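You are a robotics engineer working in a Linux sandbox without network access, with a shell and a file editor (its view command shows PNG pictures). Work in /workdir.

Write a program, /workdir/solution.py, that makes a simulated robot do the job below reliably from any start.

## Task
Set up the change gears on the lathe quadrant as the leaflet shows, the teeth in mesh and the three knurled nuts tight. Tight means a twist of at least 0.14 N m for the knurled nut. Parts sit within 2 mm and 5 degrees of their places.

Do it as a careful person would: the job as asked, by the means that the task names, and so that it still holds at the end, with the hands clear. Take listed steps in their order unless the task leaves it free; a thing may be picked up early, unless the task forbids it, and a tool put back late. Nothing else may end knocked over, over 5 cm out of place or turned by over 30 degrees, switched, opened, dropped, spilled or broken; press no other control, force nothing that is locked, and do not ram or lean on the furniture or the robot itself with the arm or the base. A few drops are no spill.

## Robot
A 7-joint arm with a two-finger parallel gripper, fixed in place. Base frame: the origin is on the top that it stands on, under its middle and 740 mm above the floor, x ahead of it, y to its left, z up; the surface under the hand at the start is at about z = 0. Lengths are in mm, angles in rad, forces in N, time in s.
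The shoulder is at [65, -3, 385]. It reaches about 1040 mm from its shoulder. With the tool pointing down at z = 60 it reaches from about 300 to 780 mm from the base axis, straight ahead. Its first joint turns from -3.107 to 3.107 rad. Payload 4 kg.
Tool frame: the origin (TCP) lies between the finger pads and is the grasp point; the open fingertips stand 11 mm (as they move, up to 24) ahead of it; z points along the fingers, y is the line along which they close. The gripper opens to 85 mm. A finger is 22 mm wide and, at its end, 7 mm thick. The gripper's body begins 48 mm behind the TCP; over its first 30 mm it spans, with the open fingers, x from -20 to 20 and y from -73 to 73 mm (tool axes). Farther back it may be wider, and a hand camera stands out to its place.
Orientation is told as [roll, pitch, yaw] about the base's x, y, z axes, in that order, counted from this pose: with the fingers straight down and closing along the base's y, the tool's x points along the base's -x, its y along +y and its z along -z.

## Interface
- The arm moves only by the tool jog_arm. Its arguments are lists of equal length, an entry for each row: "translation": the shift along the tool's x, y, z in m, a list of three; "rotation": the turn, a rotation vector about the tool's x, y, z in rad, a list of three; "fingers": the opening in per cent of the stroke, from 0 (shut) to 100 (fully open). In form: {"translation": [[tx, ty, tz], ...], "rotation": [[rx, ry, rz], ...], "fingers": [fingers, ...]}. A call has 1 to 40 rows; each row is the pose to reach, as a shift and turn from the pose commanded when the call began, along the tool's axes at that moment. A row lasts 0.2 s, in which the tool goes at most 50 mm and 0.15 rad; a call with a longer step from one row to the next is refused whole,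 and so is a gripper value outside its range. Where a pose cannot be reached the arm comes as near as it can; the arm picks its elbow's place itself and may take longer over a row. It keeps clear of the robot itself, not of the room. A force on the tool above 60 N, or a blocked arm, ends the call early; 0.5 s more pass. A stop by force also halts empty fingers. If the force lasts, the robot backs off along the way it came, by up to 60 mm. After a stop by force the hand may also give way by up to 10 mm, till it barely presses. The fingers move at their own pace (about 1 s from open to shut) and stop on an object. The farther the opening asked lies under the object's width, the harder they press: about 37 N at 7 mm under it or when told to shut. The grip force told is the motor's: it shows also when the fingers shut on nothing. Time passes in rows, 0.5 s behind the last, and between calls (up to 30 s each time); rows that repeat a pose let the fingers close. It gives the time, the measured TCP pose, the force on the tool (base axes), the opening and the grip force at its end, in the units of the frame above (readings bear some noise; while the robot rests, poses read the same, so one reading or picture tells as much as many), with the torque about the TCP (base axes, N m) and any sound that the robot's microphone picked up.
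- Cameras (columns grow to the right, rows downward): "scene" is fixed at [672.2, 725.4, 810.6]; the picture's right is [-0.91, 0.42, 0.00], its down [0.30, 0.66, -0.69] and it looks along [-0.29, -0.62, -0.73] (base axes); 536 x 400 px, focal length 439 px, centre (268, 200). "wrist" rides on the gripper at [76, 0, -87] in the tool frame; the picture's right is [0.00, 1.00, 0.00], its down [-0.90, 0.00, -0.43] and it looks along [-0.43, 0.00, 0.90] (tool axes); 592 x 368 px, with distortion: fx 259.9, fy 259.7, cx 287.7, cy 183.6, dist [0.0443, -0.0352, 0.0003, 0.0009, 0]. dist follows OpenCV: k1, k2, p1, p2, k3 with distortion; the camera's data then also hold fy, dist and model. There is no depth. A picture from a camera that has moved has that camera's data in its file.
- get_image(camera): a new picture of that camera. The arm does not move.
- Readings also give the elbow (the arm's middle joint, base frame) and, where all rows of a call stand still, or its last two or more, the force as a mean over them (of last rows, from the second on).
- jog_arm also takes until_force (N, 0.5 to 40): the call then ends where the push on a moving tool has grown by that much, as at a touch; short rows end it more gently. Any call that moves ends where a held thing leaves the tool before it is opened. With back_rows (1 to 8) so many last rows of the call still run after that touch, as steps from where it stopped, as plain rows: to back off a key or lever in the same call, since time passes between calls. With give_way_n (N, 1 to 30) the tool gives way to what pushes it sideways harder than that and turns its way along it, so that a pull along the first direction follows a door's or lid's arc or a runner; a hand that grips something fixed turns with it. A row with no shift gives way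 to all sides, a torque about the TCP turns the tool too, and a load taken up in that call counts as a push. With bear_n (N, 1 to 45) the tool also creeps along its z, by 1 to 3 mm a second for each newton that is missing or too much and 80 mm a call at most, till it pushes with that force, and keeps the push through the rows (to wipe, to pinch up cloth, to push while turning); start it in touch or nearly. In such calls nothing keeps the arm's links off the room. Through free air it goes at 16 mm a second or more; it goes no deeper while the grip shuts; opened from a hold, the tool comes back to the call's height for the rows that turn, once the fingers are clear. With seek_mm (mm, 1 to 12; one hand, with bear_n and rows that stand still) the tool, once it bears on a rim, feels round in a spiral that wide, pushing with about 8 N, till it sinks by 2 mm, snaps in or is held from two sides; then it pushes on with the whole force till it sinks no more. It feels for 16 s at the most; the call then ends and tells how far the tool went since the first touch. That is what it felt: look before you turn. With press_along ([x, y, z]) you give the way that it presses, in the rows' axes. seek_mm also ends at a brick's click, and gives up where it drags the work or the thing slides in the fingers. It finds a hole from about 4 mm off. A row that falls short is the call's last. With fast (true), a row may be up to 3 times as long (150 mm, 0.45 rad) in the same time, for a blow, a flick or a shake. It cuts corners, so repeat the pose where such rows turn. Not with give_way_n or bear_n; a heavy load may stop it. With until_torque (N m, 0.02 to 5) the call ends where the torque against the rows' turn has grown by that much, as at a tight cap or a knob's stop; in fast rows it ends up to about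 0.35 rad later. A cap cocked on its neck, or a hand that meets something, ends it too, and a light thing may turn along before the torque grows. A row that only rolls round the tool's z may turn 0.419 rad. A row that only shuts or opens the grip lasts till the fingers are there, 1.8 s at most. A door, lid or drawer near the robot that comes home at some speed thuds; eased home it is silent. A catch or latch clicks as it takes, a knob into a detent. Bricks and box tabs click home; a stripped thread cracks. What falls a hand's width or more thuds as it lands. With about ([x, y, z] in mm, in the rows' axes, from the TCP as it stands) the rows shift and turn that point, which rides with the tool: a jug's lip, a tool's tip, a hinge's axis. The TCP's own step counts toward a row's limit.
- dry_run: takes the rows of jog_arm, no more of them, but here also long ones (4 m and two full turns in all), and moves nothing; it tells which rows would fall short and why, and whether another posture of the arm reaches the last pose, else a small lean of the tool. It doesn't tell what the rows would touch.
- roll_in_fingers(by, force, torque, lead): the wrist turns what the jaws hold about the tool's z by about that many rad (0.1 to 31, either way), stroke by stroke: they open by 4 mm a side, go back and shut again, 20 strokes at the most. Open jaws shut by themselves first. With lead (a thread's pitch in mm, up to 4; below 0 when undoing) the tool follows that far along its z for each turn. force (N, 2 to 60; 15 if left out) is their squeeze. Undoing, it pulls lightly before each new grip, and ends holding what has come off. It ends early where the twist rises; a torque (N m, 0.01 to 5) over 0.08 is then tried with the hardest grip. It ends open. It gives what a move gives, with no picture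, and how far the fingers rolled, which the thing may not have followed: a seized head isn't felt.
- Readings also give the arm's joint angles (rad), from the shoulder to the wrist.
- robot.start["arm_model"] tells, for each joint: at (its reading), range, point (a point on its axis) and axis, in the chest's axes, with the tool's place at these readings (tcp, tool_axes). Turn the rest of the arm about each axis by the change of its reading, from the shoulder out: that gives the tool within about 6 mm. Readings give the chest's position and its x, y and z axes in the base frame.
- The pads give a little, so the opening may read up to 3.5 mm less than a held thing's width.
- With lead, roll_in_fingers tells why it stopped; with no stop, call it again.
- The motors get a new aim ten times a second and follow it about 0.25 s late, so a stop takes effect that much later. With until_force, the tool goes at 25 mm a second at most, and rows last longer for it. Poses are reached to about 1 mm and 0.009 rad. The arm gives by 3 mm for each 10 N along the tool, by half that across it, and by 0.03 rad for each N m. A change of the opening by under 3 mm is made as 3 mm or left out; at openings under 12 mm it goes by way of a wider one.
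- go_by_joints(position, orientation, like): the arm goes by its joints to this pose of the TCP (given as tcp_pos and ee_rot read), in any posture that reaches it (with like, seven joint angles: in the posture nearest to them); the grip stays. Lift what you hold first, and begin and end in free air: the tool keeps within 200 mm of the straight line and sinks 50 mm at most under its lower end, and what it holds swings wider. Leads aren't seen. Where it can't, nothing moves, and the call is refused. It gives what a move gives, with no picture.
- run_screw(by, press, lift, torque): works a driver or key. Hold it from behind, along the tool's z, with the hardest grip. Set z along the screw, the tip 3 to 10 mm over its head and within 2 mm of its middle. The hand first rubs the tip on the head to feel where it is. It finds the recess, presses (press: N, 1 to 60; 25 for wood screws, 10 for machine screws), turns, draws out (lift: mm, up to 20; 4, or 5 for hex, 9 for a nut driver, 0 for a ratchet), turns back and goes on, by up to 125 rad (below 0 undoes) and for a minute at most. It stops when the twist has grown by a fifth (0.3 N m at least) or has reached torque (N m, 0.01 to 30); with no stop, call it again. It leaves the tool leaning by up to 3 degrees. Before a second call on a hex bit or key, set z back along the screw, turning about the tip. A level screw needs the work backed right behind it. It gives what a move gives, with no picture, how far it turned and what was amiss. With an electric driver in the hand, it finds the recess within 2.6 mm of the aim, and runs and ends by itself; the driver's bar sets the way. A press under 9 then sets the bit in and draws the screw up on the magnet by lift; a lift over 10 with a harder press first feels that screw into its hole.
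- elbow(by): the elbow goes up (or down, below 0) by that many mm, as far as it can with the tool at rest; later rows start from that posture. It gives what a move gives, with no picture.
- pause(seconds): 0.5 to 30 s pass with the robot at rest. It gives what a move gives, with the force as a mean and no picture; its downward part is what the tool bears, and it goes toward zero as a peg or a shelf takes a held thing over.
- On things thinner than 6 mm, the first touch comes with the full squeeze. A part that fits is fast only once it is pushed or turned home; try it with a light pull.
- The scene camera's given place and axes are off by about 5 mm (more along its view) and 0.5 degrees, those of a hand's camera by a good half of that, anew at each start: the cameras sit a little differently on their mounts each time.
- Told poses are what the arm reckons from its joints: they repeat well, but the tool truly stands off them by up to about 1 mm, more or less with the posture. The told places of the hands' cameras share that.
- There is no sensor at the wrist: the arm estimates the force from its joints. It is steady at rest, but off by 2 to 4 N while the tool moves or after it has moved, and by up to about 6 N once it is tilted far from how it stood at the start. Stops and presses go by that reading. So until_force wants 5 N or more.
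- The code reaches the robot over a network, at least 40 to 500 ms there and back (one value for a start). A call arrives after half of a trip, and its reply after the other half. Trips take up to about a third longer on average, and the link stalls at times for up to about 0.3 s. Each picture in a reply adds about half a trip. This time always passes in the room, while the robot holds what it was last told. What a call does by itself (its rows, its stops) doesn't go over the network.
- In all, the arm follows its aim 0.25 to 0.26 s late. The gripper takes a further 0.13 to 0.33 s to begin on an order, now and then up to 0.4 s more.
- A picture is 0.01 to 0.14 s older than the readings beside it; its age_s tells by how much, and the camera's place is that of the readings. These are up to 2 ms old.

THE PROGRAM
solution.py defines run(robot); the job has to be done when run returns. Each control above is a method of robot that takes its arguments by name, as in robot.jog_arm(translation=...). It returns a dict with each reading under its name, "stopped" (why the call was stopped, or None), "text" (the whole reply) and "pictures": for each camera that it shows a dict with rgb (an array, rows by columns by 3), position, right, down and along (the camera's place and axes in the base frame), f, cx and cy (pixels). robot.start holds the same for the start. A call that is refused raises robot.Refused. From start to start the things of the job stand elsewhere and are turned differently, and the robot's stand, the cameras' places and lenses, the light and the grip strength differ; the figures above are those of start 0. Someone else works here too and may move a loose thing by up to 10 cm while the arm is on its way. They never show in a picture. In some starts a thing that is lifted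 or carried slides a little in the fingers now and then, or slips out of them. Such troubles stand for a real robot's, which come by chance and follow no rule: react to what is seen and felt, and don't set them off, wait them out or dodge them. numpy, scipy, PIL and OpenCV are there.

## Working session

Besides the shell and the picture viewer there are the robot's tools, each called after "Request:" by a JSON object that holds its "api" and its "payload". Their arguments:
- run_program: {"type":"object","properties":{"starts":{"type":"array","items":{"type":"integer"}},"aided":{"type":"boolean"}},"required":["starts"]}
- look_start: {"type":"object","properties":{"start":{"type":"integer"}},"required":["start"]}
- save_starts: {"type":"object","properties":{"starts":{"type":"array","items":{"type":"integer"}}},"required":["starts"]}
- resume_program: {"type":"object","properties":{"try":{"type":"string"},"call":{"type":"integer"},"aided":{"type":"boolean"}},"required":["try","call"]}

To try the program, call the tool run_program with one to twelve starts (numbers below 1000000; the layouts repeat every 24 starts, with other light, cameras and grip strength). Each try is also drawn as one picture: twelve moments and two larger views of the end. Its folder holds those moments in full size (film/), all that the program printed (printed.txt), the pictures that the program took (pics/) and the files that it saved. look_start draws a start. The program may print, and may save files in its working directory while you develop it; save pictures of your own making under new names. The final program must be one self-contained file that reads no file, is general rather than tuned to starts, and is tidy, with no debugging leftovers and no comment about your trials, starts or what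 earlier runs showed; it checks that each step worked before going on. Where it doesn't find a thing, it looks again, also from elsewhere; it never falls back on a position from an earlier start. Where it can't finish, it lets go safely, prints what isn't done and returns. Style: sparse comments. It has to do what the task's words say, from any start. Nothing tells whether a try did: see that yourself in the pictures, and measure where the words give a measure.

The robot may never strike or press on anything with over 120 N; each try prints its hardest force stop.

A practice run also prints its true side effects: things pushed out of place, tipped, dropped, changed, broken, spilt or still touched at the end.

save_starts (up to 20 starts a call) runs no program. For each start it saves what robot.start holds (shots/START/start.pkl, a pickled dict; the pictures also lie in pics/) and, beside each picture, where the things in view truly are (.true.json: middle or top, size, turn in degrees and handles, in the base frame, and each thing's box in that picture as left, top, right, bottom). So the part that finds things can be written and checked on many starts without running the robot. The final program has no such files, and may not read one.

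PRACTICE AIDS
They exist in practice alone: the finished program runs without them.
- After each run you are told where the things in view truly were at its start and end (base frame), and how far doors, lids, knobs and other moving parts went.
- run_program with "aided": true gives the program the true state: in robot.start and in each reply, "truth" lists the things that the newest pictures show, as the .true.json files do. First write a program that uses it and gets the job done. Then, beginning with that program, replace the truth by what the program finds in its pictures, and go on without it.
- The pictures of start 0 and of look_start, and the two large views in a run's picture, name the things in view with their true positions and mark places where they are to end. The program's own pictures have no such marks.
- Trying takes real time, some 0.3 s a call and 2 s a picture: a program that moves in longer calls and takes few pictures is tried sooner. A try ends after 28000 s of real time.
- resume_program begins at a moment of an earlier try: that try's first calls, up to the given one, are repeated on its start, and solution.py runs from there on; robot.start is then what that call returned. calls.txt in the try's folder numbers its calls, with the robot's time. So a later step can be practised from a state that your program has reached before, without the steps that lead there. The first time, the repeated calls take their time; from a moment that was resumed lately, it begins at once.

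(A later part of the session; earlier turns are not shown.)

View /workdir/v/a.png

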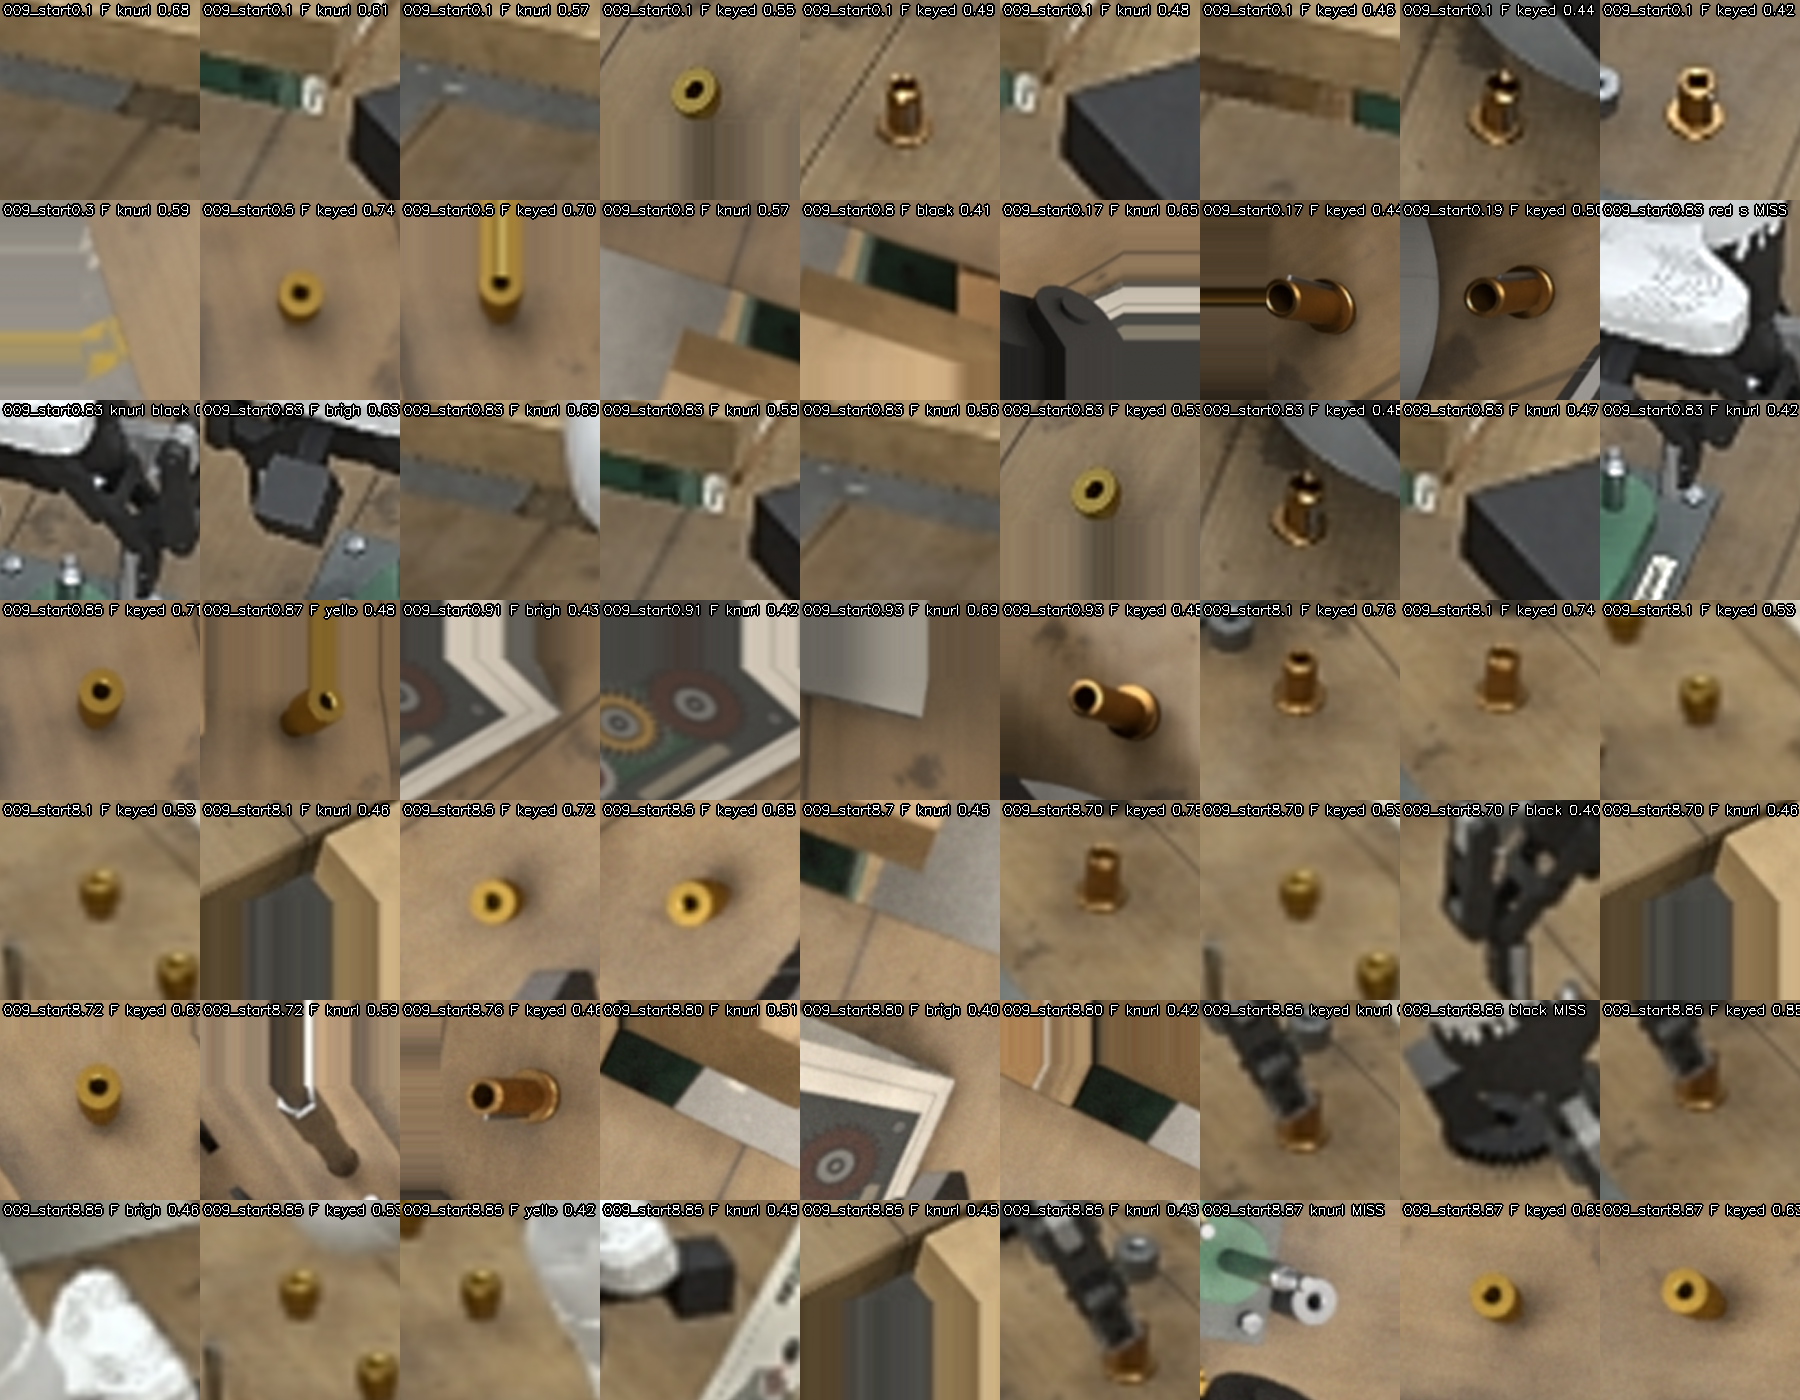

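```bash
cd /workdir; ls; wc -l src/*; cat build.sh; cat src/a_base.py src/b_view.py
```

```text
Q.pkl
build.sh
camlib.py
core.py
dv.py
ed.py
fake.py
geo.py
geo4.npy
h_dry.py
h_nonut.py
kin.py
lib0.py
lib1.py
log.sh
mont.py
pics
runs
shots
solution.py
src
start0
t1.py
t2.py
t3.py
t4.py
t5.py
t6.py
t7.py
t8.py
up.py
v
  145 src/a_base.py
  106 src/b_view.py
  242 src/c_fit.py
  141 src/d_bench.py
  183 src/e_arm.py
  465 src/f_job.py
   86 src/z_debug.py
 1368 total
#!/bin/sh
# build.sh [hookfile] : dev build ; build.sh final : clean build
cd /workdir; cat src/[a-y]_*.py > core.py
if [ "$1" = final ]; then cp core.py solution.py; exit; fi
cat core.py src/z_debug.py > solution.py
echo "HOOK = r'''" >> solution.py; [ -n "$1" ] && cat "$1" >> solution.py; echo "'''" >> solution.py
"""Sets up the change gears on the lathe quadrant, in the order of the leaflet.

Lengths are in mm, angles in rad. The hand's orientation is told by `side`, the
heading of the side that carries its camera, and `lean`, by which the fingers
point towards that heading instead of straight down.
"""
import functools
import itertools
from dataclasses import dataclass, field

import cv2
import numpy as np
from scipy.optimize import least_squares
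from scipy.spatial.transform import Rotation

UP = np.array([0.0, 0.0, 1.0])
FINGERS_DOWN = np.diag([-1.0, 1.0, -1.0])
CAMERA_AT = np.array([76.2, 0.0, -86.9])
CAMERA_AXES = Rotation.from_rotvec([-0.349, -0.349, 1.5423]).as_matrix()
STROKE = 85.0
STAND = ((-116, 116), (-121, 221), (70, 104))

# The quadrant's frame: origin under the middle of its plate, the label towards -y.
STUDS = {"left": (-51.05, -0.9), "middle": (0.1, 10.05), "right": (47.15, -5.25)}
STUD_TIP = 63.6
BUSH_SEAT, LOWER_SEAT, UPPER_SEAT, NUT_SEAT = 26.0, 30.0, 42.0, 55.0
PITCH = 1.25
NUT_TORQUE = 0.25
ABOVE_STUDS = 80.0
KEY_PLAY = 0.05


@dataclass(frozen=True)
class Kind:
    name: str
    height: float
    bore: float
    radius: float
    reach: float
    grip_height: float = 1.5
    teeth: int = 0


def gear(name, teeth):
    return Kind(name, 12.0, 9.2, teeth + 2.0, teeth + 2.0, teeth=teeth)


BUSH = Kind("keyed bush", 28.0, 6.1, 9.0, 14.0, grip_height=12.0)
COLLAR = Kind("red spacing collar", 12.0, 9.2, 14.7, 14.7)
NUT = Kind("knurled nut", 16.0, 4.3, 11.7, 12.0, grip_height=3.0)
BLACK = gear("black iron gear", 28)
STEEL = gear("bright steel gear", 24)
BRASS = gear("yellow brass gear", 22)
BROWN = gear("brown fiber gear", 27)
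KINDS = (BUSH, COLLAR, NUT, BLACK, STEEL, BRASS, BROWN)

STEPS = ([(BUSH, stud, BUSH_SEAT) for stud in STUDS]
         + [(BLACK, "middle", LOWER_SEAT), (STEEL, "left", LOWER_SEAT), (COLLAR, "right", LOWER_SEAT),
            (BRASS, "middle", UPPER_SEAT), (BROWN, "right", UPPER_SEAT), (COLLAR, "left", UPPER_SEAT)]
         + [(NUT, stud, NUT_SEAT) for stud in STUDS])


# ---------------------------------------------------------------- geometry

def wrap(angle):
    return (angle + np.pi) % (2 * np.pi) - np.pi


def heading(angle):
    angle = np.asarray(angle, float)
    return np.stack([np.cos(angle), np.sin(angle), np.zeros_like(angle)], -1)


def bearing(vector):
    return float(np.arctan2(vector[1], vector[0]))


def turned(vector):
    return Rotation.from_rotvec(vector).as_matrix()


def spin(angle):
    c, s = np.cos(angle), np.sin(angle)
    return np.array([[c, -s, 0], [s, c, 0], [0, 0, 1.0]])


def nod(angle):
    c, s = np.cos(angle), np.sin(angle)
    return np.array([[c, 0, s], [0, 1.0, 0], [-s, 0, c]])


def hand_axes(side, lean=0.0):
    return spin(side) @ nod(-lean) @ np.diag([1.0, -1.0, -1.0])


def lattice(*axes):
    return np.stack(np.meshgrid(*axes, indexing="ij"), -1).astype(float)


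def full_turn(count):
    return np.arange(count) * 2 * np.pi / count


@dataclass
class Pose:
    at: np.ndarray
    axes: np.ndarray = field(default_factory=lambda: np.eye(3))

    def __matmul__(self, other):
        return Pose(self.at + self.axes @ other.at, self.axes @ other.axes)

    def inverse(self):
        return Pose(-self.axes.T @ self.at, self.axes.T)

    def outer(self, points):
        return np.asarray(points, float) @ self.axes.T + self.at

    def inner(self, points):
        return (np.asarray(points, float) - self.at) @ self.axes

    def shifted(self, by):
        return Pose(self.at + by, self.axes)

    @property
    def yaw(self):
        return bearing(self.axes[:, 0])


def tool_pose(reading):
    axes = Rotation.from_euler("xyz", reading["ee_rot"]).as_matrix() @ FINGERS_DOWN
    return Pose(np.array(reading["tcp_pos"], float), axes)


def fingertip(gap):
    """How far the fingertips stand ahead of the TCP."""
    return np.sqrt(57.15 ** 2 - (gap / 2 - 5.8) ** 2) - 32.8


def finger_boxes(gap):
    """Boxes (x, y and z ranges in the tool frame) around the finger on the +y side."""
    tip, face = fingertip(gap), gap / 2
    return [((-11, 11), (face, face + 7.5), (tip - 38, tip)),
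            ((-8, 8), (face + 7, face + 15), (tip - 40, tip - 6)),
            ((-14, 14), (face + 1, face + 26), (tip - 62, tip - 34)),
            ((-20, 20), (0, max(face + 31, 64)), (-78, -48))]


# ---------------------------------------------------------------- pictures

def resample(image, pixels, mode=cv2.INTER_LINEAR):
    flat = np.asarray(pixels, np.float32).reshape(-1, 2)
    rows = np.resize(flat, (-(-len(flat) // 512), 512, 2))
    values = cv2.remap(image, rows, None, mode, borderMode=cv2.BORDER_REPLICATE)
    return values.reshape(-1, *image.shape[2:])[:len(flat)].reshape(pixels.shape[:-1] + image.shape[2:])


def tones(rgb):
    """Log brightness, redness and blueness."""
    red, green, blue = np.moveaxis(np.log(rgb + 8.0), -1, 0)
    return np.stack([(red + green + blue) / 3, red - green, blue - green], -1)


class View:
    """A picture with its camera. `mount`, the error of the camera's place, is shared and refined in place."""

    def __init__(self, picture, mount, tool=None, gap=STROKE):
        self.picture, self.tool, self.gap, self.mount = picture, tool, gap, mount
        self.rgb = np.asarray(picture["rgb"], np.float32)
        self.clear = np.zeros(self.rgb.shape[:2], np.float32)
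        self.clear[2:-2, 2:-2] = 1
        if tool is not None:
            for box, sign in itertools.product(finger_boxes(gap), (1, -1)):
                self.mask(tool.outer(lattice(*box) * [1, sign, 1]), 2 if mount.any() else 15)
        tone = tones(cv2.GaussianBlur(self.rgb, (0, 0), 0.6))
        warm = (self.clear > 0) & (tone[..., 1] > 0.05) & (tone[..., 2] < -0.1) & (tone[..., 0] > 4)
        if tool is None:
            rows, columns = np.indices(warm.shape) / np.array(warm.shape)[:, None, None]
            warm &= (abs(rows - 0.6) < 0.2) & (abs(columns - 0.5) < 0.15)
        self.tone = tone - (np.median(tone[warm], 0) if warm.any() else np.float32([4.8, 0.2, -0.3]))

    def hull(self, points):
        return cv2.convexHull(np.int32(np.round(self.project(points))).reshape(-1, 2))

    def mask(self, points, margin):
        cv2.fillConvexPoly(self.clear, self.hull(points), 0)
        cv2.polylines(self.clear, [self.hull(points)], True, 0, margin)

    @property
    def camera(self):
        if self.tool is None:
            axes = np.array([self.picture[name] for name in ("right", "down", "along")], float).T
            return Pose(self.picture["position"] + self.mount, axes)
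        return self.tool @ Pose(CAMERA_AT + self.mount[:3], CAMERA_AXES @ turned(self.mount[3:]))

    def project(self, points):
        lens, local = self.picture, self.camera.inner(points)
        x, y = np.moveaxis(local[..., :2] / np.maximum(local[..., 2:], 1.0), -1, 0)
        k1, k2, p1, p2, k3 = lens.get("dist", np.zeros(5))
        r2 = np.minimum(x * x + y * y, 2.2)
        gain = 1 + r2 * (k1 + r2 * (k2 + r2 * k3))
        u = x * gain + 2 * p1 * x * y + p2 * (r2 + 2 * x * x)
        v = y * gain + p1 * (r2 + 2 * y * y) + 2 * p2 * x * y
        return np.stack([u * lens["f"] + lens["cx"], v * lens.get("fy", lens["f"]) + lens["cy"]], -1)

    def look(self, points):
        """The tones at these points, relative to the bench's, and whether they are in view."""
        pixels = self.project(points)
        return resample(self.tone, pixels), resample(self.clear, pixels) > 0.99

    def pixel_size(self, point):
        return self.camera.inner(point)[..., 2] / self.picture["f"]


def is_bench(tone):
    light, red, blue = np.moveaxis(tone, -1, 0)
    return (light > -0.9) & (light < 0.45) & (abs(red) < 0.1) & (blue > -0.15) & (blue - red < 0.16)


def is_green(tone):
    return (tone[..., 1] < -0.36) & (tone[..., 2] - tone[..., 1] > 0.35) & (tone[..., 0] > -1.2)


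def spot_quadrant(view):
    """The rough pose of the quadrant in a picture, or None."""
    cell = 3.0
    plane = lattice(np.arange(-900, 1000, cell), np.arange(-1000, 1000, cell), [BUSH_SEAT])[:, :, 0]
    tone, seen = view.look(plane)
    green = cv2.morphologyEx(np.uint8(is_green(tone) & seen), cv2.MORPH_CLOSE, np.ones((5, 5)))
    count, labels, stats, _ = cv2.connectedComponentsWithStats(green)
    paint = lattice(np.arange(-60, 58, 6), np.arange(-18, 16, 6), [BUSH_SEAT]).reshape(-1, 3)
    label = lattice(np.arange(-33, 34, 6), [-39.5, -36], [8]).reshape(-1, 3)
    plate = lattice([-84, -78, 78, 84], np.arange(-28, 29, 7), [8]).reshape(-1, 3)
    around = np.vstack([lattice([-102, 102], np.arange(-50, 51, 10), [0]).reshape(-1, 3),
                        lattice(np.arange(-90, 91, 12), [-60, 64], [0]).reshape(-1, 3)])
    best, best_score = None, 2.3
    for index in range(1, count):
        if not 2500 < stats[index, cv2.CC_STAT_AREA] * cell ** 2 < 14000:
            continue
        blob = plane[labels == index] * [1, 1, 0]
        axis = bearing(np.linalg.svd(blob - blob.mean(0), full_matrices=False)[2][0])
        shifts = lattice(np.arange(-15, 16, 3), np.arange(-15, 16, 3), [0]).reshape(-1, 1, 3)
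        for yaw in (axis + np.radians(np.arange(-9, 13, 3)) + [[0], [np.pi]]).ravel():
            pose = Pose(blob.mean(0), spin(yaw))
            on_paint, on_label, on_plate, outside = (
                view.look(pose.outer(points + shifts))[0] for points in (paint, label, plate, around))
            lighter = on_label[..., 0] - np.median(on_plate[..., 0], 1, keepdims=True)
            score = (is_green(on_paint).mean(1) + np.clip(lighter / 0.6, 0, 1).mean(1)
                     + (~is_bench(on_plate) & ~is_green(on_plate)).mean(1) / 2 + is_bench(outside).mean(1))
            if score.max() > best_score:
                best, best_score = Pose(pose.outer(shifts[score.argmax(), 0]), pose.axes), score.max()
    return best
```

```bash
cd /workdir; cat src/c_fit.py
```

```text
# ---------------------------------------------------------------- outlines

def rim(points, outward, along, face):
    """Edge samples: a point, a step off its face, a step along the edge, a spot on the face."""
    return np.stack(np.broadcast_arrays(points, points + outward / 10, points + along / 10, face), 1)


def arc(radius, face_radius, z, angles):
    ray = heading(angles)
    return rim(radius * ray + z * UP, np.sign(radius - face_radius) * ray,
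               heading(angles + np.pi / 2), face_radius * ray + z * UP)


def border(corners, z, spacing, inset):
    """Straight edges with their face on the left."""
    corners = np.array([[x, y, z] for x, y in corners], float)
    edges = []
    for start, end in zip(corners[:-1], corners[1:]):
        length = np.linalg.norm(end - start)
        count, along = max(2, round(length / spacing)), (end - start) / length
        points = start + np.outer((np.arange(count) + 1) / (count + 1), end - start)
        outward = np.cross(along, UP)
        edges.append(rim(points, outward, along, points - inset * outward))
    return np.vstack(edges)


def rectangle(x, y, length, width):
    return [(x + i * length / 2, y + j * width / 2) for i, j in ((-1, -1), (1, -1), (1, 1), (-1, 1), (-1, -1))]


def teeth_outline(kind):
    n, z = kind.teeth, kind.height
    tooth = np.vstack([border([(n - 2.9, -1.85), (n + 2.2, -0.65)], z, 2.5, 1),
                       border([(n + 2.2, 0.65), (n - 2.9, 1.85)], z, 2.5, 1)])
    tooth[:, 3] = [n - 4.2, 0, z]
    tooth = np.vstack([tooth, arc(n - 2.5, n - 4.2, z, np.array([np.pi / n]))])
    return np.vstack([tooth @ spin(angle).T for angle in full_turn(n)])


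KEYWAY = border([(8.85, 2.5), (11.7, 2.5), (11.7, -2.5), (8.85, -2.5)], 12.0, 1.0, 1.5)
QUADRANT = np.vstack([border(rectangle(0, 0, 178.8, 94.1), 6.4, 6, 3),
                      border(rectangle(0.17, -35.8, 74.2, 11.2), 8.0, 2.5, 1.2)])
STUD_TIPS = np.vstack([arc(3.0, 0.5, STUD_TIP, full_turn(16)) + [x, y, 0] for x, y in STUDS.values()])


def hidden_by_barrel(points, eye):
    """Whether a bush's barrel stands between these points and the eye, all in its frame."""
    rise = (BUSH.height - points[..., 2]) / (eye[2] - points[..., 2])
    way = (eye - points)[..., :2] * rise[..., None]
    nearest = np.clip(-(points[..., :2] * way).sum(-1) / ((way * way).sum(-1) + 1e-9), 0, 1)
    return np.linalg.norm(points[..., :2] + nearest[..., None] * way, axis=-1) < BUSH.radius + 0.2


def round_outline(kind, eye):
    """The edges of a part that don't depend on how it is turned."""
    z = kind.height
    if kind is BUSH:
        flange = arc(13.85, 12.0, 3.6, full_turn(48))
        return np.vstack([arc(6.2, 7.4, z, full_turn(32)), arc(8.6, 7.4, z, full_turn(32)),
                          flange[~hidden_by_barrel(flange[:, 3], eye)]])
    if kind.teeth:
        return np.vstack([arc(kind.bore, 12.6, z, full_turn(48)), arc(14.0, 12.6, z, full_turn(16))])
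    middle = (kind.bore + kind.radius) / 2
    return np.vstack([arc(kind.bore, middle, z, full_turn(32)), arc(kind.radius, middle, z, full_turn(48))])


def full_outline(kind, eye):
    edges = round_outline(kind, eye)
    if kind in (BUSH, NUT):
        return edges
    edges = edges[np.linalg.norm(edges[:, 0, :2] - [kind.bore, 0], axis=1) > 3]
    if kind.teeth:
        edges = np.vstack([edges[np.hypot(*edges[:, 0, :2].T) < 13], teeth_outline(kind)])
    return np.vstack([edges, KEYWAY])


def normals(pixels):
    along = pixels[..., 2, :] - pixels[..., 0, :]
    normal = along[..., ::-1] * [1, -1] / (np.linalg.norm(along, axis=-1, keepdims=True) + 1e-9)
    return normal * np.sign((normal * (pixels[..., 1, :] - pixels[..., 0, :])).sum(-1, keepdims=True))


def evidence(view, edges, reach=1.3):
    """How well the picture shows these edges: about 0 by chance, up to 1."""
    pixels = view.project(edges)
    on, step = pixels[..., 0, :], reach * normals(pixels)
    inside, outside, face = (resample(view.tone, at) for at in (on - step, on + step, pixels[..., 3, :]))
    off_face, on_face = (np.linalg.norm((tone - face) * [1, 2, 2], axis=-1) for tone in (outside, inside))
    seen = resample(view.clear, on) > 0.99
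    votes = seen * (off_face - on_face) / (off_face + on_face + 0.15)
    return votes.sum(-1) / np.maximum(seen.sum(-1), 0.5 * seen.shape[-1])


def best_shift(view, edges, span, step, reach=1.3):
    steps = np.arange(-span, span + 0.01, step)
    shifts = lattice(steps, steps, [0]).reshape(-1, 3)
    return shifts[evidence(view, edges + shifts[:, None, None], reach).argmax()]


def find_edges(view, pixels, span):
    """Where the picture's edges lie beside the expected ones, with their normals and weights."""
    on, normal = pixels[:, 0], normals(pixels)
    steps = np.arange(-span - 1.25, span + 1.3, 0.25)
    profile = resample(view.rgb, on[:, None] + steps[:, None] * normal[:, None], cv2.INTER_CUBIC)
    slope, steps = np.linalg.norm(profile[:, 6:] - profile[:, :-6], axis=2), steps[3:-3]
    before, here, after = slope[:, :-2], slope[:, 1:-1], slope[:, 2:]
    rank = np.sqrt(here) * ((here >= before) & (here > after)) * np.exp(-0.7 * (steps[1:-1] / span) ** 2)
    pick = np.arange(len(on)), rank.argmax(1)
    bend = np.minimum(before[pick] - 2 * here[pick] + after[pick], -1e-6)
    offset = steps[pick[1] + 1] + 0.25 * np.clip((before[pick] - after[pick]) / (2 * bend), -1, 1)
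    weight = np.clip(here[pick] / 25 - 0.2, 0, 1) * (rank[pick] > 0) * (resample(view.clear, on) > 0.99)
    return on + offset[:, None] * normal, normal, weight


def adjust(views, predict, spread, spans, first=None):
    """Fits parameters, expected within `spread` of zero, so that predict's pixels meet the edges."""
    spread = np.append(spread, 0.3)
    values = np.zeros(len(spread))
    for span in spans:
        pixels = predict(values[:-1])
        starts, first = pixels if first is None else first, None
        found, normal, weight = map(np.concatenate, zip(*map(find_edges, views, starts, [span] * len(views))))

        def misses(trial):
            return ((np.concatenate(predict(trial[:-1]))[:, 0] - found) * normal).sum(1) + trial[-1]

        miss = misses(values)
        slopes = np.stack([(misses(values + nudge) - miss) * 100 for nudge in np.diag(spread / 100)], 1)
        change, trust = np.zeros(len(spread)), weight
        for _ in range(6):
            system = slopes.T * (trust / 0.5 ** 2)
            change = np.linalg.solve(system @ slopes + np.eye(len(spread)), -system @ miss - values / spread)
            trust = weight / (1 + ((miss + slopes @ change) / (span / 4)) ** 2)
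        values = values + change * spread
    predict(values[:-1])
    return values[:-1], trust.sum() / max(weight.sum(), 1)


def moved(pose, values, pivot=0.0):
    """The pose shifted and turned along its own axes, about a point on its z."""
    axes = turned(values[3:])
    return pose @ Pose(values[:3] + pivot * (UP - axes[:, 2]), axes)


def level(values):
    return np.array([values[0], values[1], 0, 0, 0, values[2]])


def calibrate(views, quadrant):
    """Refines the wrist camera's mount together with the quadrant's pose."""
    mount, edges = views[0].mount, np.vstack([QUADRANT, STUD_TIPS])
    before = mount.copy()

    def predict(values):
        mount[:] = before + values[3:]
        return [view.project(moved(quadrant, level(values)).outer(edges)) for view in views]

    first = [view.project(quadrant.outer(edges) + best_shift(view, quadrant.outer(QUADRANT), 9, 0.75))
             for view in views]
    values, fit = adjust(views, predict, [5, 5, 0.05] + [3] * 3 + [0.006] * 3, (4, 4, 3, 2, 2, 1.5), first)
    return moved(quadrant, level(values)), fit


def fit_quadrant(view, quadrant, spread, spans):
    edges = np.vstack([QUADRANT, STUD_TIPS])
    values, _ = adjust([view], lambda values: [view.project(moved(quadrant, level(values)).outer(edges))],
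                       spread, spans)
    return moved(quadrant, level(values))


def fit_outline(view, kind, pose, spread, spans=(2.5, 2, 1.5)):
    """Refines a part's pose; `spread` is how far off it may be along and about its own axes."""
    edges, pivot = full_outline(kind, pose.inner(view.camera.at)), kind.height / 2
    values, _ = adjust([view], lambda values: [view.project(moved(pose, values, pivot).outer(edges))],
                       spread, spans)
    pose = moved(pose, values, pivot)
    return pose, float(evidence(view, pose.outer(edges)))


def turns_of(points, angles):
    return np.stack([points @ spin(angle).T for angle in angles])


def keyway_turn(view, kind, pose, angles):
    """By which of these angles the part has to be turned to match its keyway and teeth."""
    score = evidence(view, pose.outer(turns_of(KEYWAY, angles)))
    if kind.teeth:
        score = score + evidence(view, pose.outer(turns_of(teeth_outline(kind), angles)))
    return angles[score.argmax()], score.max()


def key_turn(view, pose, angles, bare_from=4.0):
    """Likewise for a bush, by the grey of its key against the bronze."""
    top = lattice([9.7, 10.4], [-1.2, 0, 1.2], [25.0]).reshape(-1, 3)
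    front = lattice([11.0], [-1.2, 0, 1.2], np.arange(bare_from + 2, 24, 3)).reshape(-1, 3)
    key, eye = np.vstack([top, front]), pose.inner(view.camera.at)
    facing = np.clip((heading(angles) @ eye - 11) / eye[2] * 2, 0, 1)
    weight = np.where(np.arange(len(key)) < len(top), 1, facing[:, None])
    points = turns_of(key, angles)
    tone, seen = view.look(pose.outer(points))
    weight = weight * seen * ~hidden_by_barrel(points, eye)
    left, right = (tone - view.look(pose.outer(turns_of(key, angles + aside)))[0] for aside in (0.42, -0.42))
    greyer = np.sort([left[..., 2] - left[..., 1], right[..., 2] - right[..., 1]], 0)
    stands_out = np.maximum(np.minimum(left, right), -np.maximum(left, right))[..., 0]
    votes = np.clip(0.7 * greyer[0] + 0.3 * greyer[1], -1, 1) + 0.4 * np.clip(stands_out, 0, 0.5)
    score = (weight * votes).sum(1) / (weight.sum(1) + 2)
    best = angles[score.argmax()]
    share = np.clip(score - 0.6 * score.max(), 0, None) * (abs(wrap(angles - best)) < 0.3) + 1e-9
    return best + np.average(wrap(angles - best), weights=share), score.max()


def measure(view, kind, guess, span):
    """The pose of a part that stands near the guess, how well it matches, and how clear its key is."""
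    pose = Pose(np.array(guess, float))
    size = view.pixel_size(pose.at)
    for reach, step in ((2.0, 1.6 * size), (1.3, 0.6 * size)):
        edges = pose.outer(round_outline(kind, pose.inner(view.camera.at)))
        pose, span = pose.shifted(best_shift(view, edges, span, step, reach)), 2 * size
    clarity = 1.0
    if kind not in (BUSH, NUT):
        turn, clarity = keyway_turn(view, kind, pose, full_turn(360))
        pose = Pose(pose.at, spin(turn))
    pose, match = fit_outline(view, kind, pose, [2, 2, 0.01, 1e-4, 1e-4, 0.1])
    if kind is BUSH:
        turn, clarity = key_turn(view, Pose(pose.at), full_turn(180))
        pose = Pose(pose.at, spin(turn))
    return Pose(pose.at * [1, 1, 0] + guess[2] * UP, spin(pose.yaw)), match, clarity


def fit_in_hand(view, kind, expected):
    """The pose of a held part, which may have slid or swung between the pads."""
    pose, match = fit_outline(view, kind, expected, [1, 1, 0.1, 0.003, 0.003, 0.05], (3, 2, 1.5))
    free, match2 = fit_outline(view, kind, expected, [4, 4, 4, 0.15, 0.15, 0.1], (4, 3, 2, 1.5))
    if kind is BUSH:
        turn, clarity = key_turn(view, pose, np.radians(np.arange(-40, 41)))
        pose = Pose(pose.at, pose.axes @ spin(turn))
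    for p, m in ((pose, match), (free, match2)):
        d = expected.inverse() @ p
        print("   in hand", d.at.round(2), np.degrees(Rotation.from_matrix(d.axes).as_rotvec()).round(1), round(m, 2))
    return pose
```

```bash
cd /workdir; cat src/d_bench.py src/e_arm.py
```

```text
# ---------------------------------------------------------------- the bench

@dataclass(eq=False)
class Part:
    kind: Kind
    pose: Pose
    score: float = 1.0


def ramp(value, zero, one):
    return np.clip((value - zero) / (one - zero), 0, 1).astype(np.float32)


def colour_maps(tone):
    """For each kind, how much each spot has its colour."""
    light, red, blue = np.moveaxis(tone, -1, 0)
    grey = ramp(blue - red, 0.14, 0.28) * ramp(red, -0.36, -0.28)
    dark = ramp(light, -0.8, -1.2) * ramp(blue - red, -0.1, 0.1)
    return {BUSH: ramp(red - blue, 0.1, 0.3) * ramp(blue, 0.02, -0.06) * ramp(red + blue / 4, -0.2, 0.03),
            COLLAR: ramp(red + blue, 0.2, 0.4) * ramp(red, 0.12, 0.25),
            NUT: grey,
            BLACK: np.maximum(grey * ramp(light, 1.2, -0.2), dark),
            STEEL: grey * ramp(light, -1.4, -0.3),
            BRASS: np.maximum(ramp(blue, -0.08, -0.24), 0.6 * ramp(light, 0.35, 0.5)),
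            BROWN: ramp(red + blue, 0.05, 0.14) * ramp(red, 0.0, 0.05) * ramp(red, 0.4, 0.28)}


def spot_parts(view, quadrant):
    """Loose parts in a picture, roughly, by colour and size."""
    cell = 1.5
    plane = lattice(np.arange(-540, 640, cell), np.arange(-420, 440, cell), [11.0])[:, :, 0]
    rows, columns = np.nonzero(view.look(quadrant.outer(plane[::8, ::8]))[1])
    if not len(rows):
        return []
    plane = plane[rows.min() * 8:rows.max() * 8 + 8, columns.min() * 8:columns.max() * 8 + 8]
    points = quadrant.outer(plane)
    tone, seen = view.look(points)
    bench = np.float32(is_bench(tone))
    large = cv2.morphologyEx(np.uint8(bench == 0), cv2.MORPH_OPEN, np.ones((49, 49)))
    fixtures = np.zeros_like(view.clear)
    for corners in (quadrant.outer(lattice([-91, 91], [-48.5, 48.5], [0, 8])), lattice(*STAND),
                    quadrant.outer(lattice([-79, 79], [-35, 41], [40, 55])),
                    quadrant.outer(lattice([-64, 60], [-18, 23], [55, 72]))):
        if view.camera.inner(corners)[..., 2].min() > 10:
            cv2.fillConvexPoly(fixtures, view.hull(corners), 1)
    seen = np.float32(seen & (resample(fixtures, view.project(points)) < 0.5))
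    distance = np.linalg.norm(lattice(*[np.arange(-30, 31) * cell] * 2), axis=-1)

    def mean(values, inner, outer, least):
        ring = np.float32((distance >= inner) & (distance < outer))
        total, cover = (cv2.filter2D(image, -1, ring / ring.sum(), borderType=cv2.BORDER_CONSTANT)
                        for image in (values * seen, seen))
        return total / np.maximum(cover, least)

    found = []
    for kind, colour in colour_maps(tone).items():
        edge = kind.teeth - 1.5 if kind.teeth else kind.reach - 1.5
        face = (mean(colour, kind.bore + 1, edge, 0.85) + mean(colour, edge - 3, edge, 0.85)) / 2
        beyond = mean(colour, kind.reach + 1.5, kind.reach + 7, 0.3)
        around = mean(bench, kind.reach + 6, kind.reach + 14, 0.3)
        score = (face - beyond) * ramp(around, 0.1, 0.7) * (1 - large / 2)
        peaks = (score > 0.3) & (score == cv2.dilate(score, np.ones((9, 9))))
        found += [Part(kind, Pose(point * [1, 1, 0]), float(value))
                  for point, value in zip(points[peaks], score[peaks])]
    parts = []
    for part in sorted(found, key=lambda part: -part.score - 0.1 * bool(part.kind.teeth)):
        if all(np.linalg.norm(part.pose.at - other.pose.at) > part.kind.radius + other.kind.radius - 4
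               for other in parts):
            parts.append(part)
    return parts


class Terrain:
    """How high things stand on the bench, on a grid along the quadrant."""

    CELL, HALF = 2.0, np.array([900.0, 700.0])

    def __init__(self, frame):
        self.frame = frame
        x, y = (np.arange(-half, half, 2 * self.CELL) + self.CELL / 2 for half in self.HALF)
        self.grid = frame.outer(lattice(x, y, [0])[:, :, 0])
        self.behind = y > 130
        self.bare = np.zeros(self.grid.shape[:2], bool)
        self.tight = self.roomy = None

    def learn(self, view):
        tone, seen = view.look(self.grid)
        bare = cv2.morphologyEx(np.uint8(is_bench(tone) & seen), cv2.MORPH_OPEN, np.ones((5, 5)))
        self.bare |= (cv2.erode(bare, np.ones((5, 5))) if view.tool is None else bare) > 0

    def cells(self, points):
        return (self.frame.inner(points)[..., :2] + self.HALF) / self.CELL

    def backdrop(self):
        """Whatever hides the bench behind the quadrant is taken for a leaflet that leans back."""
        covered = cv2.morphologyEx(np.uint8(~self.bare), cv2.MORPH_OPEN, np.ones((19, 19))) * self.behind
        depth = np.zeros(covered.shape, np.float32)
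        for row in np.flatnonzero(self.behind):
            depth[:, row] = (depth[:, row - 1] + 2 * self.CELL) * covered[:, row]
        depth = cv2.dilate(depth, np.ones((13, 1))) * cv2.dilate(np.uint8(covered), np.ones((3, 3)))
        heights = np.minimum(2.2 * depth + 12 * (depth > 0), 280).astype(np.float32)
        return cv2.resize(heights, None, fx=2, fy=2, interpolation=cv2.INTER_NEAREST)

    def draw(self, quadrant, parts):
        """Puts the robot's stand, the quadrant and these parts on the map."""
        def ring(pose, radius):
            return pose.outer((radius + 1) * heading(full_turn(24)))

        def block(pose, *sides):
            return pose.outer([[x, y, 0] for x, y in rectangle(*sides)])

        base = Pose(np.zeros(3))
        studs = [quadrant @ Pose(np.array([x, y, 0])) for x, y in STUDS.values()]
        shapes = [(lattice(*STAND)[[0, 0, 1, 1], [0, 1, 1, 0], 0], 106), (ring(base.shifted([60, 0, 0]), 56), 480),
                  (ring(base.shifted([-70, 170, 0]), 50), 900), (block(quadrant, 0, 0, 182, 97), 8),
                  (cv2.convexHull(np.float32(np.vstack([ring(stud, 21) for stud in studs])[:, :2]))[:, 0], BUSH_SEAT)]
        shapes += [(ring(quadrant @ Pose(corner), 7), 15)
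                   for corner in lattice([-80, 80], [-37.5, 37.5], [0]).reshape(-1, 3)]
        shapes += [(ring(stud, 6), 67) for stud in studs]
        for part in parts:
            shapes += [(ring(part.pose, part.kind.radius), part.pose.at[2] + part.kind.height),
                       (ring(part.pose, part.kind.reach), part.pose.at[2] + 4)]
        things = np.zeros(np.int32(2 * self.HALF / self.CELL), np.float32)
        for corners, height in sorted(shapes, key=lambda shape: shape[1]):
            cells = self.cells(np.pad(corners[:, :2], ((0, 0), (0, 1))))[:, ::-1]
            cv2.fillConvexPoly(things, np.int32(np.round(cells * 16)), float(height), shift=4)
        self.tight = np.maximum(things, self.backdrop())
        self.roomy = np.maximum(cv2.dilate(self.tight, cv2.getStructuringElement(cv2.MORPH_ELLIPSE, (11, 11))), 28) + 7

    def clearance(self, points, heights):
        rows, columns = np.clip(np.int32(self.cells(points) + 0.5), 0, np.array(heights.shape) - 1).T
        return (points[:, 2] - heights[rows, columns]).min()

    def free_spots(self, radius):
        """Places where the bench is seen to be bare all around, nearest to the quadrant first."""
        bare = cv2.morphologyEx(np.uint8(self.bare), cv2.MORPH_CLOSE, np.ones((7, 7))) & (self.tight[::2, ::2] == 0)
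        room = cv2.distanceTransform(bare, cv2.DIST_L2, 5) * 2 * self.CELL
        spots = self.grid[::8, ::8][room[::8, ::8] > radius]
        return spots[np.argsort(np.linalg.norm(spots - self.frame.outer([0, -80, 0]), axis=1))]


# ---------------------------------------------------------------- the arm

class Setback(Exception):
    """A step went wrong in a way that another try may mend."""


class Unfinished(Exception):
    """The job can't go on."""


class Kinematics:
    def __init__(self, start):
        model = start["arm_model"]
        chest = Pose(np.array(start["chest position"]), np.array(start["chest axes"]).T)
        axes = np.array(model["axis"]) @ chest.axes.T
        self.axes = axes / np.linalg.norm(axes, axis=1, keepdims=True)
        self.points = chest.outer(model["point"])
        self.tool = chest @ Pose(np.array(model["tcp"]), np.array(model["tool_axes"]).T)
        self.angles, self.limits = np.array(model["at"]), np.array(model["range"])
        tool, points, _ = self.forward(np.zeros(7))
        self.shoulder = np.append(points[0, :2], points[1, 2])
        self.lengths = np.diff([points[1, 2], points[3, 2], points[5, 2], tool.at[2]])

    def forward(self, angles):
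        link, points, axes = Pose(np.zeros(3)), [], []
        turns = turned(self.axes * (angles - self.angles)[:, None])
        for point, axis, turn in zip(self.points, self.axes, turns):
            points.append(link.outer(point))
            axes.append(link.axes @ axis)
            link = link @ Pose(point - turn @ point, turn)
        return link @ self.tool, np.array(points), np.array(axes)

    def solve(self, pose):
        """Joint angles for the pose with the elbow up, or None."""
        upper, fore, hand = self.lengths
        wrist = pose.at - hand * pose.axes[:, 2] - self.shoulder
        bend = (wrist @ wrist - upper ** 2 - fore ** 2) / (2 * upper * fore)
        if not -0.79 < bend < 0.955 or np.hypot(*wrist[:2]) < 150:
            return None
        base, elbow = bearing(wrist), np.arccos(bend)
        lift = np.arctan2(np.hypot(*wrist[:2]), wrist[2]) - np.arctan2(fore * np.sin(elbow), upper + fore * bend)
        rest = (spin(base) @ nod(lift + elbow)).T @ pose.axes @ np.diag([-1.0, -1.0, 1.0])
        x, y, z = rest[:, 2]
        twist = np.arctan2(y * np.sign(x), abs(x) + 0.002 / (abs(x) + abs(y) + 0.002))
        flex = np.arctan2(x * np.cos(twist) + y * np.sin(twist), z)
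        roll = bearing(((spin(twist) @ nod(flex)).T @ rest)[:, 0])
        angles = np.array([base, lift, 0, elbow, -twist, flex, -roll])
        for _ in range(4):
            tool, points, axes = self.forward(angles)
            miss = np.append((pose.at - tool.at) / 300, Rotation.from_matrix(pose.axes @ tool.axes.T).as_rotvec())
            slopes = np.hstack([np.cross(axes, tool.at - points) / 300, axes])
            angles = angles + slopes @ np.linalg.solve(slopes.T @ slopes + 1e-4 * np.eye(6), miss)
        room = np.minimum(angles - self.limits[:, 0], self.limits[:, 1] - angles)
        return angles if np.linalg.norm(miss) < 0.01 and room.min() > 0.05 and room[6] > 0.3 else None

    def azimuth(self, point):
        return bearing(point - self.shoulder)


def box_surface(box, spacing, margin=0):
    sides = [np.linspace(low - margin, high + margin, int((high - low + 2 * margin) / spacing) + 2)
             for low, high in box]
    points = lattice(*sides)
    outer = np.ones(points.shape[:3], bool)
    outer[1:-1, 1:-1, 1:-1] = False
    return points[outer]


@functools.lru_cache(None)
def hand_points(gap):
    finger = np.vstack([box_surface(box, 7) for box in finger_boxes(gap)])
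    body = [((40, 100), (-24, 24), (-125, -72)), ((0, 102), (-45, 45), (-190, -130)),
            ((-68, 0), (-38, 38), (-145, -85)), ((-42, 42), (-42, 42), (-360, -78))]
    return np.vstack([finger, finger * [1, -1, 1]] + [box_surface(box, 13, 5) for box in body])


class Arm:
    """Moves the hand and keeps track of the pose that it was last told."""

    def __init__(self, robot):
        self.robot, self.reading = robot, robot.start
        self.kinematics = Kinematics(robot.start)
        self.aim, self.opening = self.pose, STROKE
        self.mount, self.outside_mount = np.zeros(6), np.zeros(3)

    @property
    def pose(self):
        return tool_pose(self.reading)

    @property
    def gap(self):
        return self.reading["finger_gap"]

    def look(self):
        return View(self.robot.get_image(camera="wrist")["pictures"]["wrist"], self.mount, self.pose, self.gap)

    def look_from_outside(self):
        return View(self.robot.get_image(camera="scene")["pictures"]["scene"], self.outside_mount)

    def jog(self, goal, step=25.0, rest=1, **options):
        """Goes straight to the goal; tells whether it got there without being stopped."""
        way = self.aim.inverse() @ goal
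        turn, length = Rotation.from_matrix(way.axes).as_rotvec(), np.linalg.norm(way.at)
        rows = int(np.clip(np.ceil(max(length / step, np.linalg.norm(turn) / 0.1)), 1, 40 - rest))
        shares = np.minimum(np.arange(1, rows + rest + 1) / rows, 1)
        self.reading = self.robot.jog_arm(
            translation=np.outer(shares, way.at / 1000).tolist(), rotation=np.outer(shares, turn).tolist(),
            fingers=[100 * self.opening / STROKE] * len(shares), **options)
        stopped, text = self.reading["stopped"], self.reading["text"]
        if not stopped and "reach" not in text and "bear_n" not in options:
            self.aim = goal
            return True
        if "on the row's line" in text and length > 1:
            share = np.clip(self.aim.inner(self.pose.at) @ way.at / length ** 2, 0, 1)
            self.aim = self.aim @ Pose(share * way.at, turned(share * turn))
        else:
            self.aim = self.pose
        return False

    def rise(self, by, step=25.0):
        return self.jog(self.aim.shifted(by * UP), step)

    def set_fingers(self, opening):
        self.opening = float(np.clip(opening, 0, STROKE))
        self.jog(self.aim, rest=2)

    def swing(self, goal, angles):
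        """Goes to the goal by the joints; tells whether it got there."""
        orientation = Rotation.from_matrix(goal.axes @ FINGERS_DOWN).as_euler("xyz")
        try:
            self.reading = self.robot.go_by_joints(
                position=goal.at.tolist(), orientation=orientation.tolist(), like=angles.tolist())
        except self.robot.Refused:
            return False
        there = not self.reading["stopped"] and np.linalg.norm(self.pose.at - goal.at) < 4
        self.aim = goal if there else self.pose
        return there

    def route(self, goal, clearance):
        """Waypoints to the goal whose joint paths keep `clearance` above zero, or None."""
        start = np.array(self.reading["joint angles"])
        allowed = min(0, clearance(self.pose) - 3)

        def leg(begin, pose):
            end = self.kinematics.solve(pose)
            if end is None:
                return None
            shares = np.linspace(0, 1, int(abs(end - begin).max() / 0.03) + 5)
            path = [self.kinematics.forward(begin + share * (end - begin))[0] for share in shares]
            if any(clearance(tool) < allowed for tool in path[1:]):
                return None
            places = np.array([tool.at for tool in path])
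            wide = np.linalg.norm(places - places[0] - np.outer(shares, places[-1] - places[0]), axis=1).max() > 170
            if wide or places[:, 2].min() < places[[0, -1], 2].min() - 40:
                middle = (begin + end) / 2
                return [(self.kinematics.forward(middle)[0], middle), (pose, end)]
            return [(pose, end)]

        def raised(pose, by):
            """The pose lifted, and drawn in where the arm needs that."""
            inward = -heading(self.kinematics.azimuth(pose.at))
            choices = (pose.shifted(by * UP + draw * inward) for draw in (0, 40, -40, 100, -100))
            return next((choice for choice in choices if self.kinematics.solve(choice) is not None), pose)

        lifts = (0, 50, 130, 280)
        for first, last in sorted(itertools.product(lifts, lifts), key=lambda pair: sum(pair) + 60 * all(pair)):
            stops = [raised(self.pose, first)] * bool(first) + [raised(goal, last)] * bool(last) + [goal]
            route = [(self.pose, start)]
            for stop in stops:
                onward = leg(route[-1][1], stop)
                if onward is None:
                    break
                route += onward
            else:
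                return route[1:]
        return None

    def roll(self, by, torque):
        self.reading = self.robot.roll_in_fingers(by=by, force=15, torque=torque, lead=PITCH)
        self.aim, self.opening = self.pose, self.gap
        return abs(self.reading["fingers rolled"]), self.reading["stopped"] or ""
```

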